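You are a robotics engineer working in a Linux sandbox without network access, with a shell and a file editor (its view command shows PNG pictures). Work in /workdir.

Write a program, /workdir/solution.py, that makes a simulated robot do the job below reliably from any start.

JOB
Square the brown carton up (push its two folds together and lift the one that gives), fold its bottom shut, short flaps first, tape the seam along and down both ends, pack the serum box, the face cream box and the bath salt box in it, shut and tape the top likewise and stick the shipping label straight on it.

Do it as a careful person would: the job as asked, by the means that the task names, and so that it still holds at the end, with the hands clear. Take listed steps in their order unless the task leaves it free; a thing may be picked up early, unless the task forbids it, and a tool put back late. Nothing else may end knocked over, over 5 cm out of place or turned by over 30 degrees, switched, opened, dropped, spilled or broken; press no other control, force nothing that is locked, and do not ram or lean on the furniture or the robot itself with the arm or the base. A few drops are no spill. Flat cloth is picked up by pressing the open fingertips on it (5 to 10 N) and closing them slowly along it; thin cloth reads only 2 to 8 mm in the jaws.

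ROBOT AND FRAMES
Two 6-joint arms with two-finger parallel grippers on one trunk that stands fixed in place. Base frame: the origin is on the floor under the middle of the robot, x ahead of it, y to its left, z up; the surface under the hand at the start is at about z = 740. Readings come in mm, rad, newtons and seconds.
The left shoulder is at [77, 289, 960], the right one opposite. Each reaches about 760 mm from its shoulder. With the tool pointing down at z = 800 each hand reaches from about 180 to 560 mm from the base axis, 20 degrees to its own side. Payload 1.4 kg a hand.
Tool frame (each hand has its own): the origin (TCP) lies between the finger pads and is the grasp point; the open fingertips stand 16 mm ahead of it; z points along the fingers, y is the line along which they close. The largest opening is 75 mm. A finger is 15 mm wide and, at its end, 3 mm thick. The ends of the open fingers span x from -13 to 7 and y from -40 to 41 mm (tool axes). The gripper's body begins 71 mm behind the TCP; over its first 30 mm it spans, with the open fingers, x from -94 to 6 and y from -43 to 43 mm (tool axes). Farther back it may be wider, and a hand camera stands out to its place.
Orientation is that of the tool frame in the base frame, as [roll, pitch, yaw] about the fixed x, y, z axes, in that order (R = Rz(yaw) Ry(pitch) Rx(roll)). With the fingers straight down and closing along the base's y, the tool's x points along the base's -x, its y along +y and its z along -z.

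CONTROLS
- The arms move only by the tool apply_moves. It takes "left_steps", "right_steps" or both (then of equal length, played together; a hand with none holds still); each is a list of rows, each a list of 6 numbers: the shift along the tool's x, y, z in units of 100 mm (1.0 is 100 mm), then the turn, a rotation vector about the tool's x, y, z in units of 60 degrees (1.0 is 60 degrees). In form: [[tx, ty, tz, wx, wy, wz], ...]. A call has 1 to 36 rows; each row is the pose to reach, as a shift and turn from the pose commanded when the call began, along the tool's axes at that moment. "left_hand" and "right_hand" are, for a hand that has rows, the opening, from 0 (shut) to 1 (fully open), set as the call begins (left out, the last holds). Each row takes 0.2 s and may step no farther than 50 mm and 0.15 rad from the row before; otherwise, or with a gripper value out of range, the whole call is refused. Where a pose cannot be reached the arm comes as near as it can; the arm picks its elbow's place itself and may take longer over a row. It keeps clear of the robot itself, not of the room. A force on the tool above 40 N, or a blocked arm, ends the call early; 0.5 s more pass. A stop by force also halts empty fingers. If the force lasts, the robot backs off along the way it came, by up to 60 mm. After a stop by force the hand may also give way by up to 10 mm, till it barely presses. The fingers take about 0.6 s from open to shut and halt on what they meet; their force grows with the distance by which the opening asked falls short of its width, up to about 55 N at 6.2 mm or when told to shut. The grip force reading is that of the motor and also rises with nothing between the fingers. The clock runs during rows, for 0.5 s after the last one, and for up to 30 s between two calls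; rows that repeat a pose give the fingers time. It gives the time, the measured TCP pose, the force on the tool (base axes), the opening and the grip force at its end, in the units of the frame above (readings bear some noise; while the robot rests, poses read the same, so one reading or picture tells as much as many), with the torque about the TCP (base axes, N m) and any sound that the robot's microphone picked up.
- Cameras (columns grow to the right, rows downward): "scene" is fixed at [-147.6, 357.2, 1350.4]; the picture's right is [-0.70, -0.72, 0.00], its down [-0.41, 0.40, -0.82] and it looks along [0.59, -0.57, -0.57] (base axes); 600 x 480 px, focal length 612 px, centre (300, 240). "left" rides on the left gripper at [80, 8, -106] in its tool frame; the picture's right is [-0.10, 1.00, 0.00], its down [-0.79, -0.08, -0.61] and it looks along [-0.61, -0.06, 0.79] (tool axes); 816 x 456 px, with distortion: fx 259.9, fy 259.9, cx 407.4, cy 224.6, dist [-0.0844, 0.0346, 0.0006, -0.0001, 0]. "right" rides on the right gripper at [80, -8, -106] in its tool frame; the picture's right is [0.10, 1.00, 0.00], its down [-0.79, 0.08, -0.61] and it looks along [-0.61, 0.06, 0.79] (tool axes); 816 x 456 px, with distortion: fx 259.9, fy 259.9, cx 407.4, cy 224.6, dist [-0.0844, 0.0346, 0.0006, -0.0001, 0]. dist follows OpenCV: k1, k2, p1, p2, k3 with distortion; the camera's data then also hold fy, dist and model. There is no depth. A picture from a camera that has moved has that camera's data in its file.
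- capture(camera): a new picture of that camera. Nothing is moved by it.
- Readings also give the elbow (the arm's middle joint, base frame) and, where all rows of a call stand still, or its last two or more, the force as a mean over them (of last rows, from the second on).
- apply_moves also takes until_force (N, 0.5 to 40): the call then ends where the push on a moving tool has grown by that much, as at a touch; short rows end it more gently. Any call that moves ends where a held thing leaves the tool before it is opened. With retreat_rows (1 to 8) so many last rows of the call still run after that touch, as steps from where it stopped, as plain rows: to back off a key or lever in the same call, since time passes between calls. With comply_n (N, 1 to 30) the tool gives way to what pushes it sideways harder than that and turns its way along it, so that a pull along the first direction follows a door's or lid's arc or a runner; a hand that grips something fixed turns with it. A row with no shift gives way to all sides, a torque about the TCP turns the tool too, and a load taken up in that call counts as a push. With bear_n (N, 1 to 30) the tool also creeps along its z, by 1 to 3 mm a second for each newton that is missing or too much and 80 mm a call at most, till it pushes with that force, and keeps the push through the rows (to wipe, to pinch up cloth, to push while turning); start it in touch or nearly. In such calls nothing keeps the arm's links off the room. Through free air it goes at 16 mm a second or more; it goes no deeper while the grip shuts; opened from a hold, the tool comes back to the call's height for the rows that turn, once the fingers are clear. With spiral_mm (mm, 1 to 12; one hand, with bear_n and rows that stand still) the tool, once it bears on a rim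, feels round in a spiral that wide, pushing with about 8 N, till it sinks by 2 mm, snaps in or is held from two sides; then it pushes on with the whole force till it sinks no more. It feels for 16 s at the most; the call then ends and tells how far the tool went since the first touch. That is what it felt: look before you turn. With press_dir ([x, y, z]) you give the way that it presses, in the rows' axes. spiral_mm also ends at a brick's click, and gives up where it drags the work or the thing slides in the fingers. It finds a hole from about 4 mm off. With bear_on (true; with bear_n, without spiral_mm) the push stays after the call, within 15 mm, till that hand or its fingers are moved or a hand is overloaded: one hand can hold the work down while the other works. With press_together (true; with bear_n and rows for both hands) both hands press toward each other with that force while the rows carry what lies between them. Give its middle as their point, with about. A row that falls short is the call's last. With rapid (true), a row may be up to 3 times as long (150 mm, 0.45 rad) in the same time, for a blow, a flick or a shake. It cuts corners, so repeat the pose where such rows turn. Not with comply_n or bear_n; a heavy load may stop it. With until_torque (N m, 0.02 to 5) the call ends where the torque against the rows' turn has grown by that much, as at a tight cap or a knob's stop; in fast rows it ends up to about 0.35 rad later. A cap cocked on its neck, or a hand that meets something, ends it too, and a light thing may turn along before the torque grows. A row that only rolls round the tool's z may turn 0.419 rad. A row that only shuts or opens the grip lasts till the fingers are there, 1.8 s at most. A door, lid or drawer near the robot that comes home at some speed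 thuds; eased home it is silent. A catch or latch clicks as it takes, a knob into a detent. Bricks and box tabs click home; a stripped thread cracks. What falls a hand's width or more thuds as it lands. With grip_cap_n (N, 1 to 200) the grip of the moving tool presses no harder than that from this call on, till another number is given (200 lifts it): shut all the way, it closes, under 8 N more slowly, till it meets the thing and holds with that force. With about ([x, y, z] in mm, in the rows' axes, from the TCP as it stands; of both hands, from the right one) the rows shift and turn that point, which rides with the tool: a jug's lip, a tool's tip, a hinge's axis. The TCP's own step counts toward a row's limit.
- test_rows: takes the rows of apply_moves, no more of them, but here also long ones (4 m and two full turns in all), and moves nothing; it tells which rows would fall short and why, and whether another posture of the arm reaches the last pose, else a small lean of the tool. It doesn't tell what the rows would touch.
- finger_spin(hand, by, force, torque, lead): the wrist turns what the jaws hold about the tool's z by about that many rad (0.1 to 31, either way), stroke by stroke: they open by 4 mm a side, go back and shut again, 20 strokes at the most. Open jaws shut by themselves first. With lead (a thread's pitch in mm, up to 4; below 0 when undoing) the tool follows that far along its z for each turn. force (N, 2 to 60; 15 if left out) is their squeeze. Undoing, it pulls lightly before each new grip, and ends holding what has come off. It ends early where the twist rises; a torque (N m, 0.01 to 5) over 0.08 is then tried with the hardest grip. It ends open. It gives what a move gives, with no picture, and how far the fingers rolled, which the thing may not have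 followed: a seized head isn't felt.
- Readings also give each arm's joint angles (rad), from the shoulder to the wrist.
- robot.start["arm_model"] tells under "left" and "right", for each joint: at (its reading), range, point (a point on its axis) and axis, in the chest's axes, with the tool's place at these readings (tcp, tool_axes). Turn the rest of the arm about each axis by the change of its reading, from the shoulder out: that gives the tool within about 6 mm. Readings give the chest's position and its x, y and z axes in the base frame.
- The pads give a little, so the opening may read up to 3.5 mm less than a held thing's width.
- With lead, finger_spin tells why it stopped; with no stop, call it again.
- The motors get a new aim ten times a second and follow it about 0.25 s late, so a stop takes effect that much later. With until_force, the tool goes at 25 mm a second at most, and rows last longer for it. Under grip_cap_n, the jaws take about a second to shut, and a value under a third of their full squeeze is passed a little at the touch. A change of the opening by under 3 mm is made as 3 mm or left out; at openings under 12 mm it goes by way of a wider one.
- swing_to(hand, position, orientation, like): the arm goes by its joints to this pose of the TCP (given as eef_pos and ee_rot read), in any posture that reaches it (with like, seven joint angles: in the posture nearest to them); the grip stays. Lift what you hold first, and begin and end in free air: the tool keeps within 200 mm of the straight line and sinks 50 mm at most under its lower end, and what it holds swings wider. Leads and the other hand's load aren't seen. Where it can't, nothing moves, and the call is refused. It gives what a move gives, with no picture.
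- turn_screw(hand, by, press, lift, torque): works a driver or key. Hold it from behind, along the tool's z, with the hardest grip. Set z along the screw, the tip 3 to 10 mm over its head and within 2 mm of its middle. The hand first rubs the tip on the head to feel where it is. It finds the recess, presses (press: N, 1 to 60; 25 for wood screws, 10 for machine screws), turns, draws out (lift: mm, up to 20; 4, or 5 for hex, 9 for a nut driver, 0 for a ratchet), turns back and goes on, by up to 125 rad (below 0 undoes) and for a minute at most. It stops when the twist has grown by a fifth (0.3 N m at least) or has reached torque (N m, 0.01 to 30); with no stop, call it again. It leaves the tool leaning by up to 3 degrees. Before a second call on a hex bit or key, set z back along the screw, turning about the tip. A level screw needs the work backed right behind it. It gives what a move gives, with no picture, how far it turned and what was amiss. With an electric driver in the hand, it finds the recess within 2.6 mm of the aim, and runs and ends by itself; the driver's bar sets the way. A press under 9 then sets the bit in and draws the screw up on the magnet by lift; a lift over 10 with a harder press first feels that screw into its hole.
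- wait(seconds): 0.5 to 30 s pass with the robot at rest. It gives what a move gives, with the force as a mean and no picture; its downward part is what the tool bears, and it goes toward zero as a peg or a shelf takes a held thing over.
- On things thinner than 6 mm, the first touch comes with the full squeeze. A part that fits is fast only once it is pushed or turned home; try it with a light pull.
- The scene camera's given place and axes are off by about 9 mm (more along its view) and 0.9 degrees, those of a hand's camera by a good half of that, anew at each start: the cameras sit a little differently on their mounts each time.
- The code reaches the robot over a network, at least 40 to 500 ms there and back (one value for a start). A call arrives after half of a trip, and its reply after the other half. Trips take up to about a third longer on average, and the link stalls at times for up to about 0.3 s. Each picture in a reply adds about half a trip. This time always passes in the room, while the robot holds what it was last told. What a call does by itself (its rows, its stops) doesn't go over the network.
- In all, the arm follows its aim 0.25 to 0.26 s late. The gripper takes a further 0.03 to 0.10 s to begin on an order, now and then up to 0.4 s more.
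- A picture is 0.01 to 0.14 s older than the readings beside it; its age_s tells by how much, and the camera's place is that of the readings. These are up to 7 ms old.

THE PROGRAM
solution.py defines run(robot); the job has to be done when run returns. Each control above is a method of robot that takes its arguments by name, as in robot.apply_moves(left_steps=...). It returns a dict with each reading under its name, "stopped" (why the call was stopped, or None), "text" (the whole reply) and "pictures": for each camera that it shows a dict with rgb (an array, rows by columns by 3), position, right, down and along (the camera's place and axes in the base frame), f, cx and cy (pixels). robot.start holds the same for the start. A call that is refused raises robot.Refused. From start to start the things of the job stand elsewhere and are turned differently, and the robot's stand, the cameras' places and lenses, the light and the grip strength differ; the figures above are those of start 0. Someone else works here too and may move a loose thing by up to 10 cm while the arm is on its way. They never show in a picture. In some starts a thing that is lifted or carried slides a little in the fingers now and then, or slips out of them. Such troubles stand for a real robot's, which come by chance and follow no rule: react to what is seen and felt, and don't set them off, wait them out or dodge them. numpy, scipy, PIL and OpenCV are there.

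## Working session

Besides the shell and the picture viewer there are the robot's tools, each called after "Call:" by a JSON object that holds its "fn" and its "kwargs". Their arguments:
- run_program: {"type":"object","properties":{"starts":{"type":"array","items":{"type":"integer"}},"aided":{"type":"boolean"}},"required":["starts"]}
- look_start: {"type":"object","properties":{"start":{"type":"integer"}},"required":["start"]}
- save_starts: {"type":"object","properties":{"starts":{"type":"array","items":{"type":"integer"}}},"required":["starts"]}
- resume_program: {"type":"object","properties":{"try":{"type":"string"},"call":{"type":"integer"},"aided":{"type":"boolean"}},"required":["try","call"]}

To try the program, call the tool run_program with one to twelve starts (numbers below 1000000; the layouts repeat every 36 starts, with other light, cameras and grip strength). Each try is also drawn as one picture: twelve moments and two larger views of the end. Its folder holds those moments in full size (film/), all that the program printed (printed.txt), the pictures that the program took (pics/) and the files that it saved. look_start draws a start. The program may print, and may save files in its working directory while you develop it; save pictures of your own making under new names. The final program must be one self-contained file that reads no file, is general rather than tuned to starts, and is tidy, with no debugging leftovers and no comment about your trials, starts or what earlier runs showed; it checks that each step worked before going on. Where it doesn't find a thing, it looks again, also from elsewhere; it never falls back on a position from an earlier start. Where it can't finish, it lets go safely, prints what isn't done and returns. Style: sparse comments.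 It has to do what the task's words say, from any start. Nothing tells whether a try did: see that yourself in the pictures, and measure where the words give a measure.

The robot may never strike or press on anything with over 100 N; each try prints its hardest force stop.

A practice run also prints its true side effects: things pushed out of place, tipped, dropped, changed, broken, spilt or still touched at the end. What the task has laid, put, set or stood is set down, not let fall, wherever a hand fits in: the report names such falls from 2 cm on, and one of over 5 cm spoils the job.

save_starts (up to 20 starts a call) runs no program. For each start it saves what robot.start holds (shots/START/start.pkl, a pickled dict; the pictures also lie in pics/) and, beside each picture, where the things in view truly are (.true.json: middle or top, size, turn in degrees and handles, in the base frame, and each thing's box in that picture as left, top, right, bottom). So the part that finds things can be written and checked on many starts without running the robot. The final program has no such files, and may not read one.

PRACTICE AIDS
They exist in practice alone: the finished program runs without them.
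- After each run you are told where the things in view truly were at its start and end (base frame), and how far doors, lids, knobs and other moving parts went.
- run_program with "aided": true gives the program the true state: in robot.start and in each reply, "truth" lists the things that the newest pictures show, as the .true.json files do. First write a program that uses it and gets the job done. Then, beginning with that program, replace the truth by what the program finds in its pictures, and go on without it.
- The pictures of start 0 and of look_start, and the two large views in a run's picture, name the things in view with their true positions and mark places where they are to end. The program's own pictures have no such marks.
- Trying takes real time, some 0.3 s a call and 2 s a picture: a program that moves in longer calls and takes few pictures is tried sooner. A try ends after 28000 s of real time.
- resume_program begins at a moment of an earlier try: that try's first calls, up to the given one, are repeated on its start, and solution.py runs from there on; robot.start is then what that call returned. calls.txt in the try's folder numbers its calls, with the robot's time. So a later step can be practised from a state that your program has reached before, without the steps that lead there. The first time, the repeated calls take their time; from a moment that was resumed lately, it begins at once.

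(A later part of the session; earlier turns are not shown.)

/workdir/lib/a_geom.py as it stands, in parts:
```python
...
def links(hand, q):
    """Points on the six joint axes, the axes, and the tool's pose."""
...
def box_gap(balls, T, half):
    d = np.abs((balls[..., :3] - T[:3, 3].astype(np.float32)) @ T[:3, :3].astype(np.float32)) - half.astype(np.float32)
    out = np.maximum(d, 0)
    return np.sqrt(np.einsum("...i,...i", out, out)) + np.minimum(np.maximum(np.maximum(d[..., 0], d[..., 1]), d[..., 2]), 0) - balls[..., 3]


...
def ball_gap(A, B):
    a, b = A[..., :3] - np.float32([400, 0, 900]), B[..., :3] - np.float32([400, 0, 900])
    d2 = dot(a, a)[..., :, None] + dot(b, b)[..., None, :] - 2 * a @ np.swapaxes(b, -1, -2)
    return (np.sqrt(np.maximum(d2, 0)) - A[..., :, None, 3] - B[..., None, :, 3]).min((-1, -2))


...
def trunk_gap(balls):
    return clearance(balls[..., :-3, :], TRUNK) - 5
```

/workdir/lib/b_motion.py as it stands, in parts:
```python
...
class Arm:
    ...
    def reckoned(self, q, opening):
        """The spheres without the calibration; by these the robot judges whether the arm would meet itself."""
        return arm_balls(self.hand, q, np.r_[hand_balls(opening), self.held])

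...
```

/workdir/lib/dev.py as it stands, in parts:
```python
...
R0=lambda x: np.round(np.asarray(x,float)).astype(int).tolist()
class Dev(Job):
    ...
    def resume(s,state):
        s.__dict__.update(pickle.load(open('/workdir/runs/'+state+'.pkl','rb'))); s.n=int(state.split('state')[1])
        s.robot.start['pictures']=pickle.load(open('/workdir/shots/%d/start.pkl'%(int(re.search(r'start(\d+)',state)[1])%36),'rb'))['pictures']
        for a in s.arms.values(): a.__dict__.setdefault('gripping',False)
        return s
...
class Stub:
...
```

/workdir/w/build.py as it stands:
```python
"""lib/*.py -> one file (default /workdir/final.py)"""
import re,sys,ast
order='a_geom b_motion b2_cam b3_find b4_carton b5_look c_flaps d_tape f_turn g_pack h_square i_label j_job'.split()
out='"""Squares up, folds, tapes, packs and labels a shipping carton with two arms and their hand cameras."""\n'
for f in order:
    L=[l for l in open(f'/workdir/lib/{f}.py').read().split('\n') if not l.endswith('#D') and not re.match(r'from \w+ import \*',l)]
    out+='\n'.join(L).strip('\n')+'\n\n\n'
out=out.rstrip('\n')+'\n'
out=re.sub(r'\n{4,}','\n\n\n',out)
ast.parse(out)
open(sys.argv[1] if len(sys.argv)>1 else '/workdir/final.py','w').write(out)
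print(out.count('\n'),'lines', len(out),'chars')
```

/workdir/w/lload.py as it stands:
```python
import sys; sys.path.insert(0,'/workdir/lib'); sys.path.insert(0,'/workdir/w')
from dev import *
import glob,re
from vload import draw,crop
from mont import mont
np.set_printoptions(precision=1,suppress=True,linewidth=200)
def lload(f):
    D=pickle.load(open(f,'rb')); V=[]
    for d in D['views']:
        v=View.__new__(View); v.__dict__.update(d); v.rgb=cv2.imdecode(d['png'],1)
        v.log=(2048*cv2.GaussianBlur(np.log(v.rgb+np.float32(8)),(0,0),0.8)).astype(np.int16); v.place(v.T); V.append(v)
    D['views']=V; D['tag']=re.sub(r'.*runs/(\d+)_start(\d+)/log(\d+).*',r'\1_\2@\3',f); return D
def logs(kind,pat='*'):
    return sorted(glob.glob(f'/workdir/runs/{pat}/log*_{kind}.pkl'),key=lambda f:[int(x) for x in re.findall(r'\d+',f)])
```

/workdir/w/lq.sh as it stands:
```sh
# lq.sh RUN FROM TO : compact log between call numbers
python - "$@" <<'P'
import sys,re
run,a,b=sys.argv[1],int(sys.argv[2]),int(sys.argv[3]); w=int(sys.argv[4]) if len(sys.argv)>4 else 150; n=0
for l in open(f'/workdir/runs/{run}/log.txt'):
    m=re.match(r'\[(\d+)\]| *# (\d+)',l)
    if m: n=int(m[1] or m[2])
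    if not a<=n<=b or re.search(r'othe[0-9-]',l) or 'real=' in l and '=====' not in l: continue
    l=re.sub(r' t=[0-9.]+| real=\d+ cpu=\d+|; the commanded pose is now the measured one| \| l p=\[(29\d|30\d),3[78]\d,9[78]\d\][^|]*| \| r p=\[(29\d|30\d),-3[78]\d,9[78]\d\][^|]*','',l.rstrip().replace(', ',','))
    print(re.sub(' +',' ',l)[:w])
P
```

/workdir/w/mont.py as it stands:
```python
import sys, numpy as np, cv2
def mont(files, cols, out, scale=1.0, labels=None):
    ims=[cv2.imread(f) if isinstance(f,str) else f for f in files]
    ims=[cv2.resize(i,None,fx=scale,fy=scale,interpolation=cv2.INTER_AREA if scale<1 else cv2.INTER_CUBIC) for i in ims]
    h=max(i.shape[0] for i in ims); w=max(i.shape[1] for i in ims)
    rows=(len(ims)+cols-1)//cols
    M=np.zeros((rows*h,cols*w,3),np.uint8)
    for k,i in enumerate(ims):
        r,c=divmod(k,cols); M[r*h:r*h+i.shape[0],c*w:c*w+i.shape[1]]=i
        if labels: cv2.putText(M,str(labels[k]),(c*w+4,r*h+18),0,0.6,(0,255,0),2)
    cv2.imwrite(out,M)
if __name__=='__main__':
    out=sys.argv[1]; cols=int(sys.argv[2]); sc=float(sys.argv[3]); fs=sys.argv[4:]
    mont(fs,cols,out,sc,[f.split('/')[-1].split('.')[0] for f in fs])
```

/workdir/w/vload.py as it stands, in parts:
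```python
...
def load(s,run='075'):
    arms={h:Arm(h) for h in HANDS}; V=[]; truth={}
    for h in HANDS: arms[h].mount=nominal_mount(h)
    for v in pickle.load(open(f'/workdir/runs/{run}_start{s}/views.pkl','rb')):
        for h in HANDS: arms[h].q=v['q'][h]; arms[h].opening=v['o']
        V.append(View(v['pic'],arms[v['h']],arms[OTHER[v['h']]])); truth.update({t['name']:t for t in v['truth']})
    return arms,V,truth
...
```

```bash
cd /workdir; cat runs/093_start63/log.txt | cut -c1-200; for s in 3 4 7 8 9 23 30 42 49 52 58; do echo "--- $s"; grep -nE "RETRY|failed|MOVED|AGAIN|not done|leant|out of reach, app|blocked|thud|held thing" runs/093_start$s/log.txt | cut -c1-200; done
```

```text
[0] t=0 real=0 cpu=1    ===== finding the things
    side 36 -842.0
    gauge [-9, 8] 0.6 edge 238.0
    flat carton [462, -100, -89] [-0.2, -1.7, 0.7] [0.62, 872.0, 0.42]
    gun [497, -437, -12] [3.5, -2.1, 0.4] [0.59, 493.0, 1.38]
    label [545, 181, 6] [0.7, 1.0, 0.3] [0.72, 253.0, 1.37]
    serum box [317, 185, -53] [-1.5, -0.1, 0.2] [0.62, 200.0, 1.09]
    bath salt box [447, 102, -75] [0.6, -0.7, 0.2] [0.7, 251.0, 1.3]
    face cream box [427, 251, -17] [0.5, 1.6, 0.4] [0.72, 175.0, 1.26]
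[28] t=38.1 real=264 cpu=38    ===== squaring the carton up
Traceback (most recent call last):
  File "/workdir/lib/dev.py", line 15, in logged
    try: (step or s.run)()
         ~~~~~~~~~~~~~~~^^
  File "/workdir/lib/j_job.py", line 43, in run
    while steps and self.works(*steps[0]):
                    ~~~~~~~~~~^^^^^^^^^^^
  File "/workdir/lib/dev.py", line 34, in works
    print(f'[{s.n}] t={s.t} real={time.time()-s.t0:.0f} cpu={time.process_time():.0f}',end=''); s.save(); return super().works(name,step)
                                                                                                                 ~~~~~~~~~~~~~^^^^^^^^^^^
  File "/workdir/lib/j_job.py", line 35, in works
    step()
    ~~~~^^
  File "/workdir/lib/h_square.py", line 218, in square_up
    plan, self.creasing = self.arrange(), 9.0
                          ~~~~~~~~~~~~^^
  File "/workdir/lib/h_square.py", line 120, in arrange
    self.move_gun(self.parking())
                  ~~~~~~~~~~~~^^
  File "/workdir/lib/d_tape.py", line 49, in parking
    T = placed(P) @ TAPING
        ~~~~~~^^^
  File "/workdir/lib/b3_find.py", line 11, in placed
    return pose(p[..., :3] * [1, 1, 0] + z * Z, rot(Z, p[..., 2]))
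                ~~~~~~~~~~~^~~~~~~~~~~
ValueError: operands could not be broadcast together with shapes (0,) (3,) 

--- 3
187:    MOVED the face cream box has moved
--- 4
225:   # 344  right hand out of reach, approached as far as the arm can: row 14 (row 14: the arm would meet the robot's body; short by 20.0 mm and 0.07 rad)
226:    RETRY a pose is out of reach
227:   # 349  right hand out of reach, approached as far as the arm can: row 1 (row 1: the arm would meet the robot's body; short by 10.0 mm and 0.017 rad)
230:   # 352  right hand out of reach, approached as far as the arm can: row 1 (row 1: the arm would meet the robot's body; short by 23.0 mm and 0.105 rad)
231:    AGAIN a pose is out of reach
232:   # 357  right hand out of reach, approached as far as the arm can: row 1 (row 1: the arm would meet the robot's body; short by 15.0 mm and 0.017 rad)
235:   # 360  right hand out of reach, approached as far as the arm can: row 1 (row 1: the arm would meet the robot's body; short by 22.0 mm and 0.105 rad)
236:packing the boxes failed: a pose is out of reach
238:   # 365  right hand out of reach, approached as far as the arm can: row 1 (row 1: the arm would meet the robot's body; short by 16.0 mm and 0.017 rad)
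247:not done: packing the boxes, folding its top shut, taping its top, sticking the label on
--- 7
--- 8
172:    MOVED the bath salt box has moved
--- 9
150:    MOVED the bath salt box has moved
--- 23
214:   # 339 stopped in row 1 (left hand): the held thing left the tool; the commanded pose is now the measured one
--- 30
--- 42
178:   # 278 stopped in row 2 (right hand): the held thing left the tool; the commanded pose is now the measured one
205:   # 323 stopped in row 21 (right hand): the held thing left the tool; the commanded pose is now the measured one heard: thud
206:    RETRY stopped in row 21 (right hand): the held thing left the tool; the commanded pose is now the measured one
213:taping its top failed: the gun is not to be seen
219:    RETRY the hand cannot get there
227:putting the tape gun back failed: the gun is not to be seen
229:not done: taping its top, sticking the label on, putting the tape gun back
--- 49
--- 52
175:   # 284 stopped in row 2 (left hand): the held thing left the tool; the commanded pose is now the measured one
--- 58
168:   # 274 stopped in row 2 (left hand): the held thing left the tool; the commanded pose is now the measured one
169:    RETRY stopped in row 2 (left hand): the held thing left the tool; the commanded pose is now the measured one
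196:   # 317 stopped in row 1 (left hand): the held thing left the tool; the commanded pose is now the measured one
```

View /workdir/runs/093_start42/film.png

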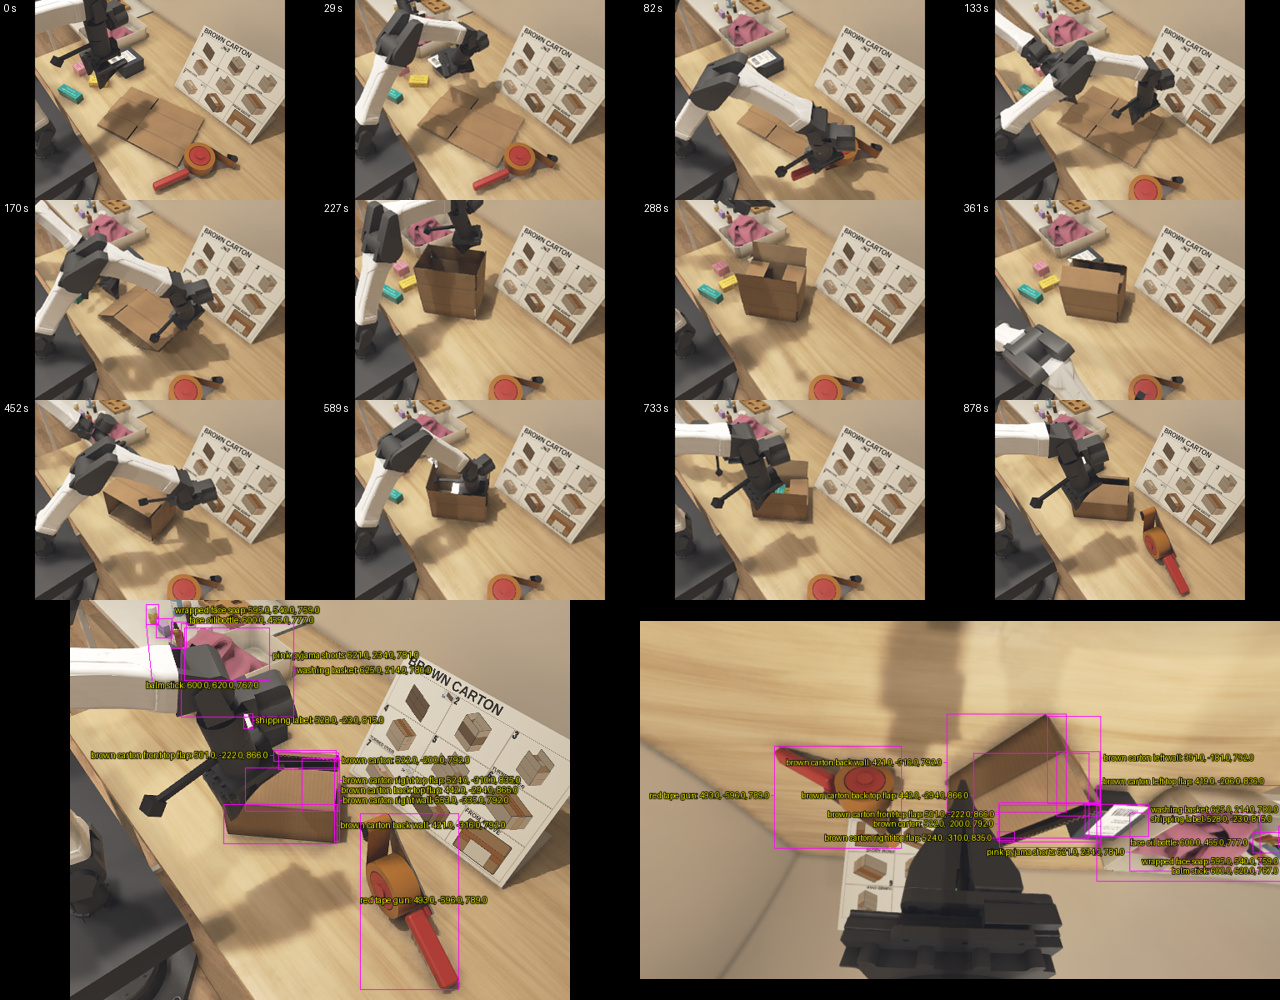

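```bash
cd /workdir; bash w/lq.sh 093_start42 305 350 190 | grep -v "^ way"; echo; bash w/lq.sh 093_start4 300 346 190; grep -c . runs/093_start4/calls.txt; grep -E "thud" runs/08[0-9]_*/log.txt runs/09*/log.txt | cut -c1-150
```

```text
[306] creased | l p=[388,-196,850] e=[-3,-1,0]/1 W=[1,-1,-7] o=2.8
[313] track Carton [477,-252,-43,-2,94,95,42,48] err [3,-1,0,0,-1,-1,-4,2] 0.59 171 1
[313] ===== taping its top
[315] spot gun 50 [322,-673,11] err [1,0,1] [0.69,33.0,0.59]
[317] gun gripped| r p=[270,-700,760] e=[-1,0,-2]/0 W=[0,0,1] o=21.8
[320] confirm [-6,4,0] 0.72 57 true [-3,1,0]
[321] halfway | l p=[419,-201,873] e=[-1,-2,-2]/0 W=[-1,1,-6] o=74.8 | r p=[272,-700,842] e=[1,1,0]/0 W=[0,0,0] o=21.8
[322] held | l p=[419,-198,858] e=[-1,0,-2]/1 W=[2,-2,-12] o=25.9 | r p=[272,-700,842] e=[1,1,0]/0 W=[0,0,0] o=21.8
 # 323 stopped in row 21 (right hand): the held thing left the tool heard: thud
 RETRY stopped in row 21 (right hand): the held thing left the tool
[333] spot gun 130 [495,-601,74] err [-5,-11,-6] [0.3,51.0,0.58]
[335] spot gun 200 [498,-596,73] err [-1,-5,-7] [0.37,52.0,0.49]
[337] spot gun 400 [499,-595,75] err [-1,-5,-4] [0.26,52.0,0.79]
taping its top failed: the gun is not to be seen
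[337] ===== letting go
[340] ===== setting the box down
[340] ===== laying the tape gun down
[340] ===== putting the tape gun back
 RETRY the hand cannot get there
[343] spot gun 50 [489,-594,76] err [-10,-4,-4] [0.3,52.0,0.77]
[345] spot gun 130 [500,-603,69] err [1,-12,-11] [0.3,51.0,0.58]
[347] spot gun 200 [498,-596,73] err [-1,-5,-7] [0.4,52.0,0.48]
[349] spot gun 400 [498,-593,72] err [-1,-3,-8] [0.27,52.0,0.79]
putting the tape gun back failed: the gun is not to be seen
[349] ===== clearing the hands
not done: taping its top,sticking the label on,putting the tape gun back

[301] grip| r p=[350,-45,767] e=[-4,-3,-2]/1 W=[0,0,1] o=49.2
[305] down| r p=[469,-255,781] e=[-7,-2,-3]/1 W=[0,0,-2] o=49.2
[310] track Carton [451,-279,-45,-3,-14,-4,-13,-13] err [1,1,0,-1,0,-1,0,-1] 0.63 137 1
 pack face cream box r:reac1.3,trun5.8,room2.2,into1.3 r:reac1.2,trun16.2,cart-0.2
 pack face cream box r:reac1.3,trun5.8,room2.2,into1.3 r:reac1.2,trun16.2,cart-0.2
[312] spot face cream box 50 [343,76,-4] err [0,1,1] [0.74,16.0,1.08]
[314] grip| r p=[341,73,774] e=[-2,-2,-4]/0 W=[0,-1,1] o=54.5
[318] down| r p=[442,-290,793] e=[0,-3,11]/0 W=[1,1,-7] o=54.5
[323] track Carton [449,-278,-46,-2,-11,-3,-13,-13] err [1,0,0,0,2,0,0,-1] 0.55 144 1
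 pair 103 l:reac2.1,trun16.1,slop0.9,cart0.9,room1.5 r:reac4.5,trun15.8,slop1.7,cart1.7,room4.0
[326] confirm [1,2,0] 0.76 69 true [-1,0,0]
[327] spread | l p=[377,-188,911] e=[1,-1,1]/1 W=[0,1,0] o=0.0 | r p=[508,-352,890] e=[-3,-1,-1]/0 W=[0,0,-1] o=0.0
[331] track Carton [453,-281,-45,-2,-13,-9,-14,-12] err [-1,1,0,-1,3,0,-1,0] 0.54 147 1
 pack serum box r:reac3.1,trun-0.8,room1.9,into-0.1 r:reac0.4,trun16.2,cart0.7
 way left l:reac2.3,trun2.1,room1.9,pick1.9
 restow serum box left [257.0,-15.0,330.0]
[333] spot serum box 50 [244,-22,29] err [-1,2,0] [0.93,19.0,0.74]
[335] grip | l p=[256,-14,773] e=[-2,2,-2]/0 W=[0,1,1] o=37.6
[339] down | l p=[268,-22,773] e=[-2,1,-2]/1 W=[0,0,-1] o=37.5
 pack serum box r:reac1.5,trun1.2,room1.8,into1.3 r:reac1.2,trun15.6,cart1.3
[343] spot serum box 50 [211,-67,330] err [-62,30,-4] [0.47,16.0,0.23]
 # 344 right hand out of reach,approached as far as the arm can: row 14 (row 14: the arm would meet the robot's body; short by 20.0 mm and 0.07 rad)
 RETRY a pose is out of reach
380
runs/089_start14/log.txt:   # 382  heard: crack, thud, thud
runs/089_start30/log.txt:   # 88 stopped in row 21 (right hand): the force on the tool passed its limit at 46 N (the readings are from after the stop)
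runs/089_start9/log.txt:   # 446  heard: thud, thud
runs/091_start11/log.txt:   # 112  heard: thud
runs/091_start17/log.txt:   # 217  heard: thud
runs/091_start23/log.txt:   # 320  heard: thud
runs/091_start3/log.txt:   # 121  heard: thud
runs/091_start30/log.txt:   # 109  heard: thud, thud
runs/091_start32/log.txt:   # 131  heard: thud
runs/091_start5/log.txt:   # 120  heard: thud
runs/091_start7/log.txt:   # 114  heard: thud
runs/091_start9/log.txt:   # 111  heard: thud
runs/093_start42/log.txt:   # 323 stopped in row 21 (right hand): the held thing left the tool; the commanded pose is now the measured one heard: thud
```

```bash
cd /workdir; ls runs/093_start4/state3[3-9]*; sed -n 340,362p runs/093_start4/calls.txt | cut -c1-200; bash w/lq.sh 093_start4 343 380 190; cat w/t_body.py | head -50
```

```text
runs/093_start4/state331.pkl
runs/093_start4/state333.pkl
runs/093_start4/state343.pkl
runs/093_start4/state362.pkl
runs/093_start4/state367.pkl
runs/093_start4/state370.pkl
runs/093_start4/state379.pkl
runs/093_start4/state39.pkl
340 800.3 s apply_moves
341 801.6 s apply_moves
342 806.6 s apply_moves
343 806.8 s capture
344 811.1 s apply_moves
345 812.0 s swing_to
346 813.0 s swing_to
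347 814.4 s apply_moves
348 815.7 s apply_moves
349 816.7 s apply_moves
350 817.6 s swing_to
351 818.5 s swing_to
352 820.5 s apply_moves
353 821.4 s swing_to
354 822.4 s swing_to
355 823.7 s apply_moves
356 825.0 s apply_moves
357 826.0 s apply_moves
358 826.9 s swing_to
359 827.9 s swing_to
360 829.9 s apply_moves
361 831.0 s swing_to
362 831.9 s swing_to
[343] spot serum box 50 [211,-67,330] err [-62,30,-4] [0.47,16.0,0.23]
 # 344 right hand out of reach,approached as far as the arm can: row 14 (row 14: the arm would meet the robot's body; short by 20.0 mm and 0.07 rad)
 RETRY a pose is out of reach
 # 349 right hand out of reach,approached as far as the arm can: row 1 (row 1: the arm would meet the robot's body; short by 10.0 mm and 0.017 rad)
 # 352 right hand out of reach,approached as far as the arm can: row 1 (row 1: the arm would meet the robot's body; short by 23.0 mm and 0.105 rad)
 AGAIN a pose is out of reach
 # 357 right hand out of reach,approached as far as the arm can: row 1 (row 1: the arm would meet the robot's body; short by 15.0 mm and 0.017 rad)
 # 360 right hand out of reach,approached as far as the arm can: row 1 (row 1: the arm would meet the robot's body; short by 22.0 mm and 0.105 rad)
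packing the boxes failed: a pose is out of reach
[362] ===== letting go
 # 365 right hand out of reach,approached as far as the arm can: row 1 (row 1: the arm would meet the robot's body; short by 16.0 mm and 0.017 rad)
[367] ===== setting the box down
[367] ===== laying the tape gun down
[367] ===== putting the tape gun back
 way right r:reac1.6,trun14.2,room5.6
[370] spot gun 50 [345,-730,9] err [11,1,0] [0.77,48.0,0.62]
[372] gun gripped| r p=[271,-758,758] e=[2,2,-4]/0 W=[0,0,1] o=21.8
[379] spot gun 50 [354,-638,-31] err [8,-2,0] [0.69,42.0,0.72]
[379] ===== clearing the hands
not done: packing the boxes,folding its top shut,taping its top,sticking the label on
import sys,re,glob; sys.path.insert(0,'/workdir/lib')
from dev import *
import io,contextlib
for run in sorted(glob.glob('/workdir/runs/092_*')):
    L=open(run+'/log.txt').read().split('\n')
    for i,l in enumerate(L):
        if 'flap held' in l:
            n=int(l[1:l.index(']')])-2
            j=Dev(Stub()).resume(run.split('/')[-1]+f'/state{n}'); c=j.carton; a=j.left
            if c.rim>900: continue
            name='B' if eval(l.split('p=')[1].split()[0])[1]>-150 else 'F'
            old=Arm.told
            def told(s,T,f):
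                q=s.solve(T)[0]; return s.balls(np.clip(q+s.lag(q,f),Q_LO,Q_HI),26.)
            Arm.told=told; w=j.long_ways(c,name); Arm.told=old
            T=w.T[0,2:]; f=a.bearable(T,-8*Z); B=a.told(T,f); q=a.solve(T)[0]; qc=q+a.lag(q,f)
            g=np.array([box_gap(B[...,:-3,:],*b) for b in TRUNK]); k=np.unravel_index(g.argmin(),g.shape)
            own=ball_gap(B[:,22:36],B[:,-4:]) 
            print(run[-7:],n,name,'BAD' if 'out of reach' in L[i+1] else 'ok ',w.index[0],'trunk',R0(g.min()),k,R0(B[k[1],k[2]]),'true',R0(w.margins['trunk'][0]*10),'own',R0(own.min()),np.round(qc[-1],2))
```

View /workdir/runs/093_start4/film.png

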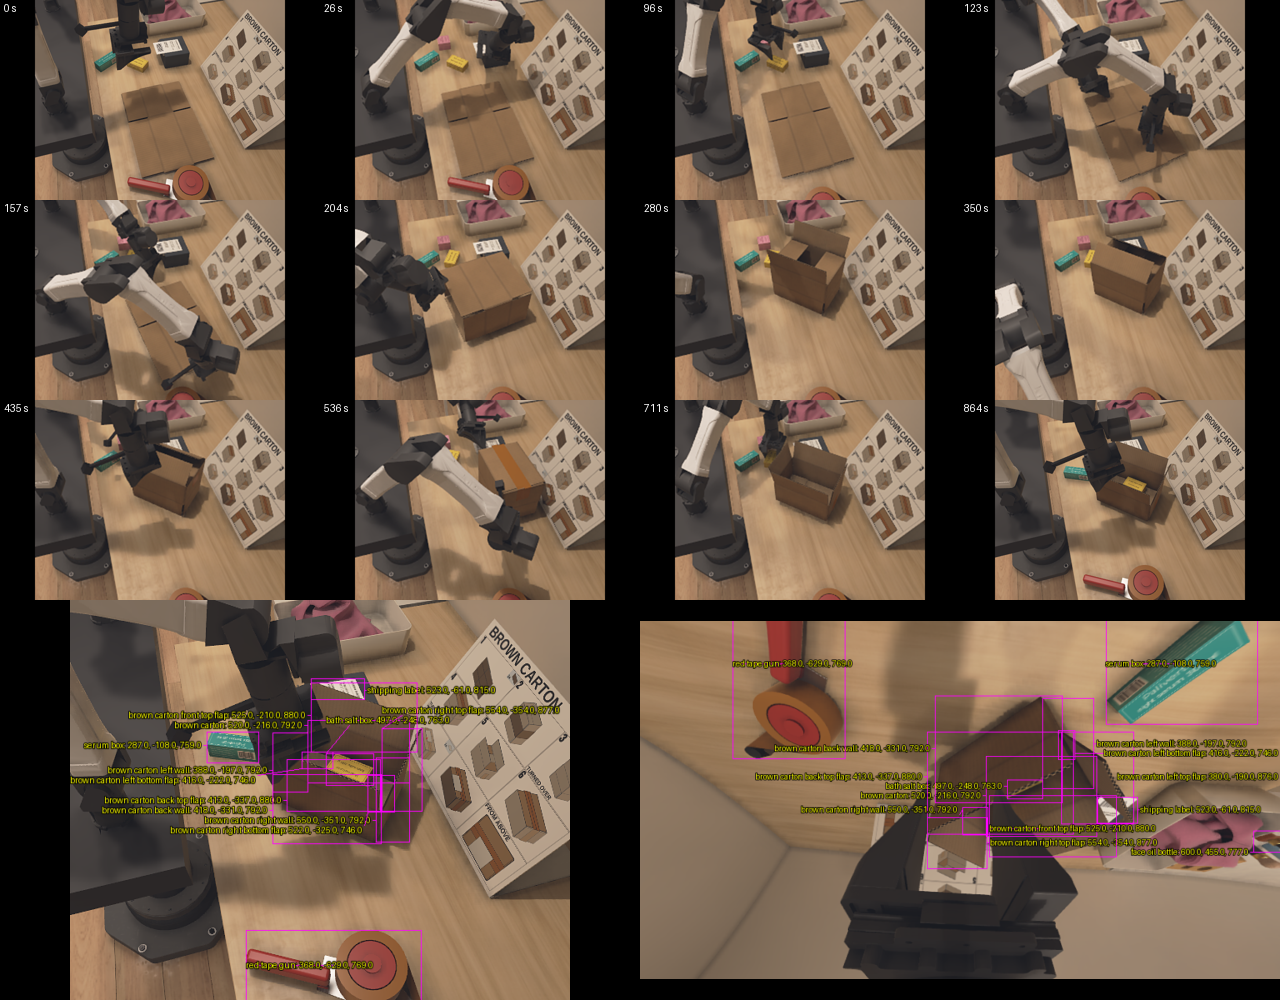

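```bash
cd /workdir/w; cat > t_b2.py <<'E'
from lload import *
for n in (343,362,367):
    j=Dev(Stub()).resume(f'093_start4/state{n}'); a=j.right
    B=a.reckoned(a.q,0.); g=np.array([box_gap(B,*b) for b in TRUNK])
    print(n,np.round(a.q,2),'tcp',R0(a.read[:3,3]),'z',np.round(a.read[:3,2],2),'x',np.round(a.read[:3,0],2),'trunk',R0(trunk_gap(B)))
    P=links('right',a.q)[0]; print('   pts',R0(P[1:5]))
    for i in np.argsort(g.min(0))[:4]: print('   ',i,R0(B[i]),R0(g[:,i]))
    print('   own', R0(ball_gap(B[:38],np.c_[P[1]+np.linspace(0,1,6)[:,None]*(P[2]-P[1]),np.full(6,45.)])))
j=Dev(Stub()).resume(f'093_start4/state343'); 
E
python t_b2.py; python - <<'E'
import pickle
S=pickle.load(open('/workdir/shots/4/start.pkl','rb'))
print(S.keys()); print(S['text'][:1500])
E
```

```text
343 [ 0.9  0.4  1.9  0.8  1.4 -1.7] tcp [286, -11, 832] z [-0.1  0.1 -1. ] x [ 0.9 -0.5 -0.2] trunk 39
   pts [[72, -284, 960], [136, -194, 1200], [264, -15, 1076], [266, -12, 1003]]
    15 [200, 6, 889, 0] [44, 60, 255, 243]
    21 [202, 4, 909, 0] [57, 62, 253, 246]
    30 [211, -12, 926, 15] [61, 58, 226, 248]
    13 [224, -2, 879, 0] [65, 84, 254, 258]
   own 195
362 [ 1.7  0.   2.3  0.1  2.5 -1.2] tcp [171, 53, 992] z [ 0.7  0.5 -0.5] x [ 0.7 -0.7  0.3] trunk 47
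   pts [[57, -280, 960], [57, -277, 1224], [28, -55, 1106], [21, -5, 1052]]
    15 [73, 77, 962, 0] [92, 52, 317, 163]
    30 [51, 44, 977, 15] [92, 52, 269, 181]
    21 [59, 67, 971, 0] [101, 61, 307, 173]
    13 [96, 65, 971, 0] [101, 61, 305, 175]
   own 159
367 [ 1.7  0.   2.3  0.1  2.5 -1.2] tcp [171, 53, 991] z [ 0.7  0.5 -0.5] x [ 0.7 -0.7  0.3] trunk 46
   pts [[57, -280, 960], [57, -277, 1224], [28, -55, 1106], [21, -5, 1052]]
    15 [73, 76, 961, 0] [91, 51, 316, 164]
    30 [51, 43, 977, 15] [92, 52, 268, 182]
    21 [59, 66, 971, 0] [101, 61, 306, 174]
    13 [96, 65, 971, 0] [101, 61, 305, 175]
   own 159
dict_keys(['stopped', 'text', 't', 'left_eef_pos', 'left_ee_rot', 'left_contact_force', 'left_wrist_torque', 'left_opening', 'left_gripper_force', 'left_joint angles', 'left_elbow', 'right_eef_pos', 'right_ee_rot', 'right_contact_force', 'right_wrist_torque', 'right_opening', 'right_gripper_force', 'right_joint angles', 'right_elbow', 'chest position', 'chest axes', 'pictures', 'arm_model'])
t: 0.0
left_eef_pos: [313.4, 358.3, 955.5]
left_ee_rot: [3.138, -0.009, -3.138]
left_contact_force: [-0.5, 0.2, 0.3]
left_wrist_torque: [0.0, 0.01, 0.01]
left_opening: 75.0
left_gripper_force: 0.0
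left_joint angles: [-0.19, 0.129, 0.0, 1.787, 1.234, 1.576, -0.187]
left_elbow: [112.9, 309.8, 1222.1]
right_eef_pos: [286.7, -270.3, 998.9]
right_ee_rot: [3.133, 0.007, 3.142]
right_contact_force: [0.1, 1.0, 0.3]
right_wrist_torque: [0.01, 0.01, 0.0]
right_opening: 75.0
right_gripper_force: 0.0
right_joint angles: [0.103, -0.005, 0.0, 1.754, 1.384, 1.562, 0.103]
right_elbow: [78.7, -298.0, 1224.0]
chest position: [0.1, -0.1, 959.9]
chest axes: [[1.0, 0.0, 0.0], [0.0, 1.0, 0.0], [0.0, 0.0, 1.0]]
```

```bash
cd /workdir; for f in runs/080_*/log.txt runs/089_*/log.txt runs/09[123]_*/log.txt; do grep -B1 "held thing left" $f | grep -v "^--" | grep -v "RETRY" | python -c "
import sys,re
L=sys.stdin.read().split('\n')
for a,b in zip(L,L[1:]):
    if 'held thing' in b and 'held thing' not in a and 'pinched' not in a: print('$f'[5:-8], re.sub(r' t=[0-9.]+','',a)[:40].strip(),'>>',re.sub('the held.*one','',b).strip())
"; done
```

```text
080_start0 [99] in | l p=[367,-128,889] e=[0,-3,1]/ >> # 100 stopped in row 2 (left hand):
080_start17 [81] in | l p=[373,-118,889] e=[2,-4,2]/ >> # 82 stopped in row 2 (right hand):
080_start30 [99] in | l p=[365,-128,891] e=[4,-3,3]/ >> # 100 stopped in row 1 (right hand):
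080_start32 [58] grip | l p=[525,96,772] e=[-2,0,-3] >> # 60 stopped in row 9 (left hand):
080_start32 [343] grip | l p=[300,381,983] e=[0,1,3] >> # 345 stopped in row 1 (right hand):
080_start9 [152] held | l p=[403,-116,928] e=[2,17, >> # 153 stopped in row 13 (left hand):
089_start0 [32] gun gripped | l p=[300,379,981] e=[ >> # 33 stopped in row 5 (right hand):
089_start0 [56] grip | l p=[300,380,977] e=[0,0,-3] >> # 57 stopped in row 3 (right hand):
089_start11 [262] in | l p=[371,-153,899] e=[8,-4,12 >> # 263 stopped in row 1 (left hand):
089_start17 [368] in | l p=[369,-145,820] e=[5,-2,4] >> # 369 stopped in row 1 (right hand):
089_start32 [159] in | l p=[346,-187,898] e=[5,-6,11 >> # 160 stopped in row 1 (left hand):
089_start6 [147] in | l p=[345,-189,897] e=[3,-5,9] >> # 148 stopped in row 1 (right hand):
089_start6 [296] grip | l p=[361,101,775] e=[-2,1,- >> # 299 stopped in row 2 (left hand):
089_start9 [127] in | l p=[379,-159,893] e=[3,-3,6] >> # 128 stopped in row 1 (right hand):
089_start9 [358] in | l p=[358,-144,825] e=[4,-2,10 >> # 359 stopped in row 1 (right hand):
091_start23 [189] in | l p=[359,-198,886] e=[0,-2,-1 >> # 190 stopped in row 1 (left hand):
091_start7 [131] gun gripped | l p=[298,380,980] e= >> # 132 stopped in row 5 (right hand):
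092_start0 [43] grip | l p=[299,379,980] e=[-1,-1,0 >> # 45 stopped in row 1 (right hand):
092_start0 [129] in | l p=[370,-166,894] e=[0,-3,7] >> # 130 stopped in row 1 (right hand):
092_start0 [338] grip | l p=[299,380,980] e=[-1,0,0 >> # 340 stopped in row 1 (right hand):
092_start0 [405] in | l p=[373,-162,819] e=[3,-4,6] >> # 406 stopped in row 1 (right hand):
092_start17 [126] gun gripped | l p=[298,379,980] e= >> # 127 stopped in row 5 (right hand):
092_start17 [423] held | l p=[414,-157,858] e=[-3,1, >> # 424 stopped in row 5 (right hand):
092_start23 [122] in | l p=[358,-197,893] e=[-1,-5,6 >> # 123 stopped in row 1 (right hand):
092_start32 [43] grip | l p=[540,137,770] e=[2,-2,1] >> # 45 stopped in row 1 (left hand):
092_start32 [57] grip | l p=[531,141,771] e=[3,-3,2] >> # 59 stopped in row 1 (left hand):
092_start32 [158] in | l p=[370,-169,898] e=[2,-6,10 >> # 159 stopped in row 1 (right hand):
092_start4 [119] in | l p=[361,-206,896] e=[-4,-4,9 >> # 120 stopped in row 1 (right hand):
092_start4 [263] gun gripped | l p=[298,377,980] e= >> # 264 stopped in row 5 (right hand):
093_start23 [338] in | l p=[385,-173,823] e=[7,-2,9] >> # 339 stopped in row 1 (left hand):
093_start42 [277] in | l p=[370,-203,821] e=[2,-3,7] >> # 278 stopped in row 2 (right hand):
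093_start42 [322] held | l p=[419,-198,858] e=[-1,0, >> # 323 stopped in row 21 (right hand):  heard: thud
093_start52 [283] in | l p=[397,-150,819] e=[4,-1,5] >> # 284 stopped in row 2 (left hand):
093_start58 [273] grip | l p=[388,204,771] e=[-3,1,- >> # 274 stopped in row 2 (left hand):
093_start58 [316] in | l p=[394,-172,822] e=[3,-3,9] >> # 317 stopped in row 1 (left hand):
```

```bash
cd /workdir; for s in 3 4 7 8 9 23 30 42 49 52 58; do echo -n "$s: "; grep -E "TAPE|label on" runs/093_start$s/log.txt | tr -s ' ' | tr '\n' ' '; echo; done; cat w/t_ends.py; cd w; python t_ends.py "093_*"
```

```text
3: [169] TAPE [1.0, 1.0, 1.0] [394] TAPE [0.76, 1.0, 1.0] [394] t=988.1 real=3960 cpu=122 ===== sticking the label on  label on carton [-1.5, 38.6] 0.2 0.6 1.3 
4: [172] TAPE [0.05, 0.0, 0.83] [215] TAPE [1.0, 1.0, 0.67] not done: packing the boxes, folding its top shut, taping its top, sticking the label on 
7: [194] TAPE [1.0, 1.0, 1.0] [384] TAPE [1.0, 1.0, nan] [384] t=860.7 real=3404 cpu=111 ===== sticking the label on  label on carton [5.2, 36.1] -0.1 0.5 1.2 
8: [169] TAPE [1.0, 1.0, 1.0] [417] TAPE [1.0, 1.0, 1.0] [417] t=960.9 real=3698 cpu=125 ===== sticking the label on  label on carton [1.2, 28.7] 0.1 0.7 1.3 
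9: [189] TAPE [1.0, 1.0, 1.0] [381] TAPE [0.93, 1.0, 1.0] [381] t=951.1 real=3607 cpu=119 ===== sticking the label on  label on carton [4.6, 40.1] -0.1 0.5 1.0 
23: [182] TAPE [1.0, 1.0, 1.0] [405] TAPE [0.95, 1.0, 1.0] [405] t=973.0 real=3754 cpu=105 ===== sticking the label on  label on carton [2.5, 38.1] -0.4 0.7 1.2 
30: [167] TAPE [1.0, 1.0, 1.0] [345] TAPE [0.71, 1.0, 1.0] [345] t=814.2 real=3375 cpu=108 ===== sticking the label on  label on carton [-0.0, 34.8] 0.7 0.8 1.2 
42: [168] TAPE [1.0, 1.0, 1.0] not done: taping its top, sticking the label on, putting the tape gun back 
49: [178] TAPE [0.88, 1.0, 1.0] [451] TAPE [0.88, 1.0, 1.0] [451] t=1031.8 real=4000 cpu=125 ===== sticking the label on  label on carton [-0.2, 38.6] 0.1 0.5 1.3 
52: [169] TAPE [1.0, 1.0, 0.5] [349] TAPE [0.98, 1.0, 1.0] [349] t=854.5 real=3531 cpu=103 ===== sticking the label on  label on carton [0.7, 38.9] -0.4 0.8 1.3 
58: [172] TAPE [0.83, 1.0, 1.0] [381] TAPE [1.0, 1.0, 1.0] [381] t=1016.9 real=3979 cpu=115 ===== sticking the label on  label on carton [1.6, 39.1] -0.9 0.6 1.3 
from lload import *
def wall_image(v,c,s):
    vs,ds=np.arange(-80,80,.5),np.arange(-25,100,.5)
    P=c.point(0,0)+np.where(ds>0,114,114+ds)[:,None,None]*s*c.u+vs[None,:,None]*c.v-np.maximum(ds,0)[:,None,None]*Z
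    im=pick_pixels(v.rgb,v.project(P))[...,::-1].copy(); im[~v.shows(P,c.model(c.state)[1])]//=4
    for d in range(0,100,10): im[int((d+25)*2),:12 if d%50 else 30]=255
    return cv2.convertScaleAbs(im,alpha=1.4)
if __name__=='__main__':
    ims=[];lab=[]
    for f in [f for p in sys.argv[1:] for f in (glob.glob('/workdir/runs/'+p) if 'pkl' in p else logs('tape',p))]:
        D=lload(f); c=Sealed(D['p'],D['carton'].rim)
        for s in (-1,1):
            v=max(D['views'],key=lambda v:s*unit(v.eye-c.point(114*s,0,-30))@c.u); ims.append(wall_image(v,c,s)[::2,::2] if 'half' in os.environ else wall_image(v,c,s)); lab.append(D['tag'][4:]+' '+'LR'[s>0])
    mont(ims,8 if 'half' in os.environ else 4,'a.png',1.0,lab)
```

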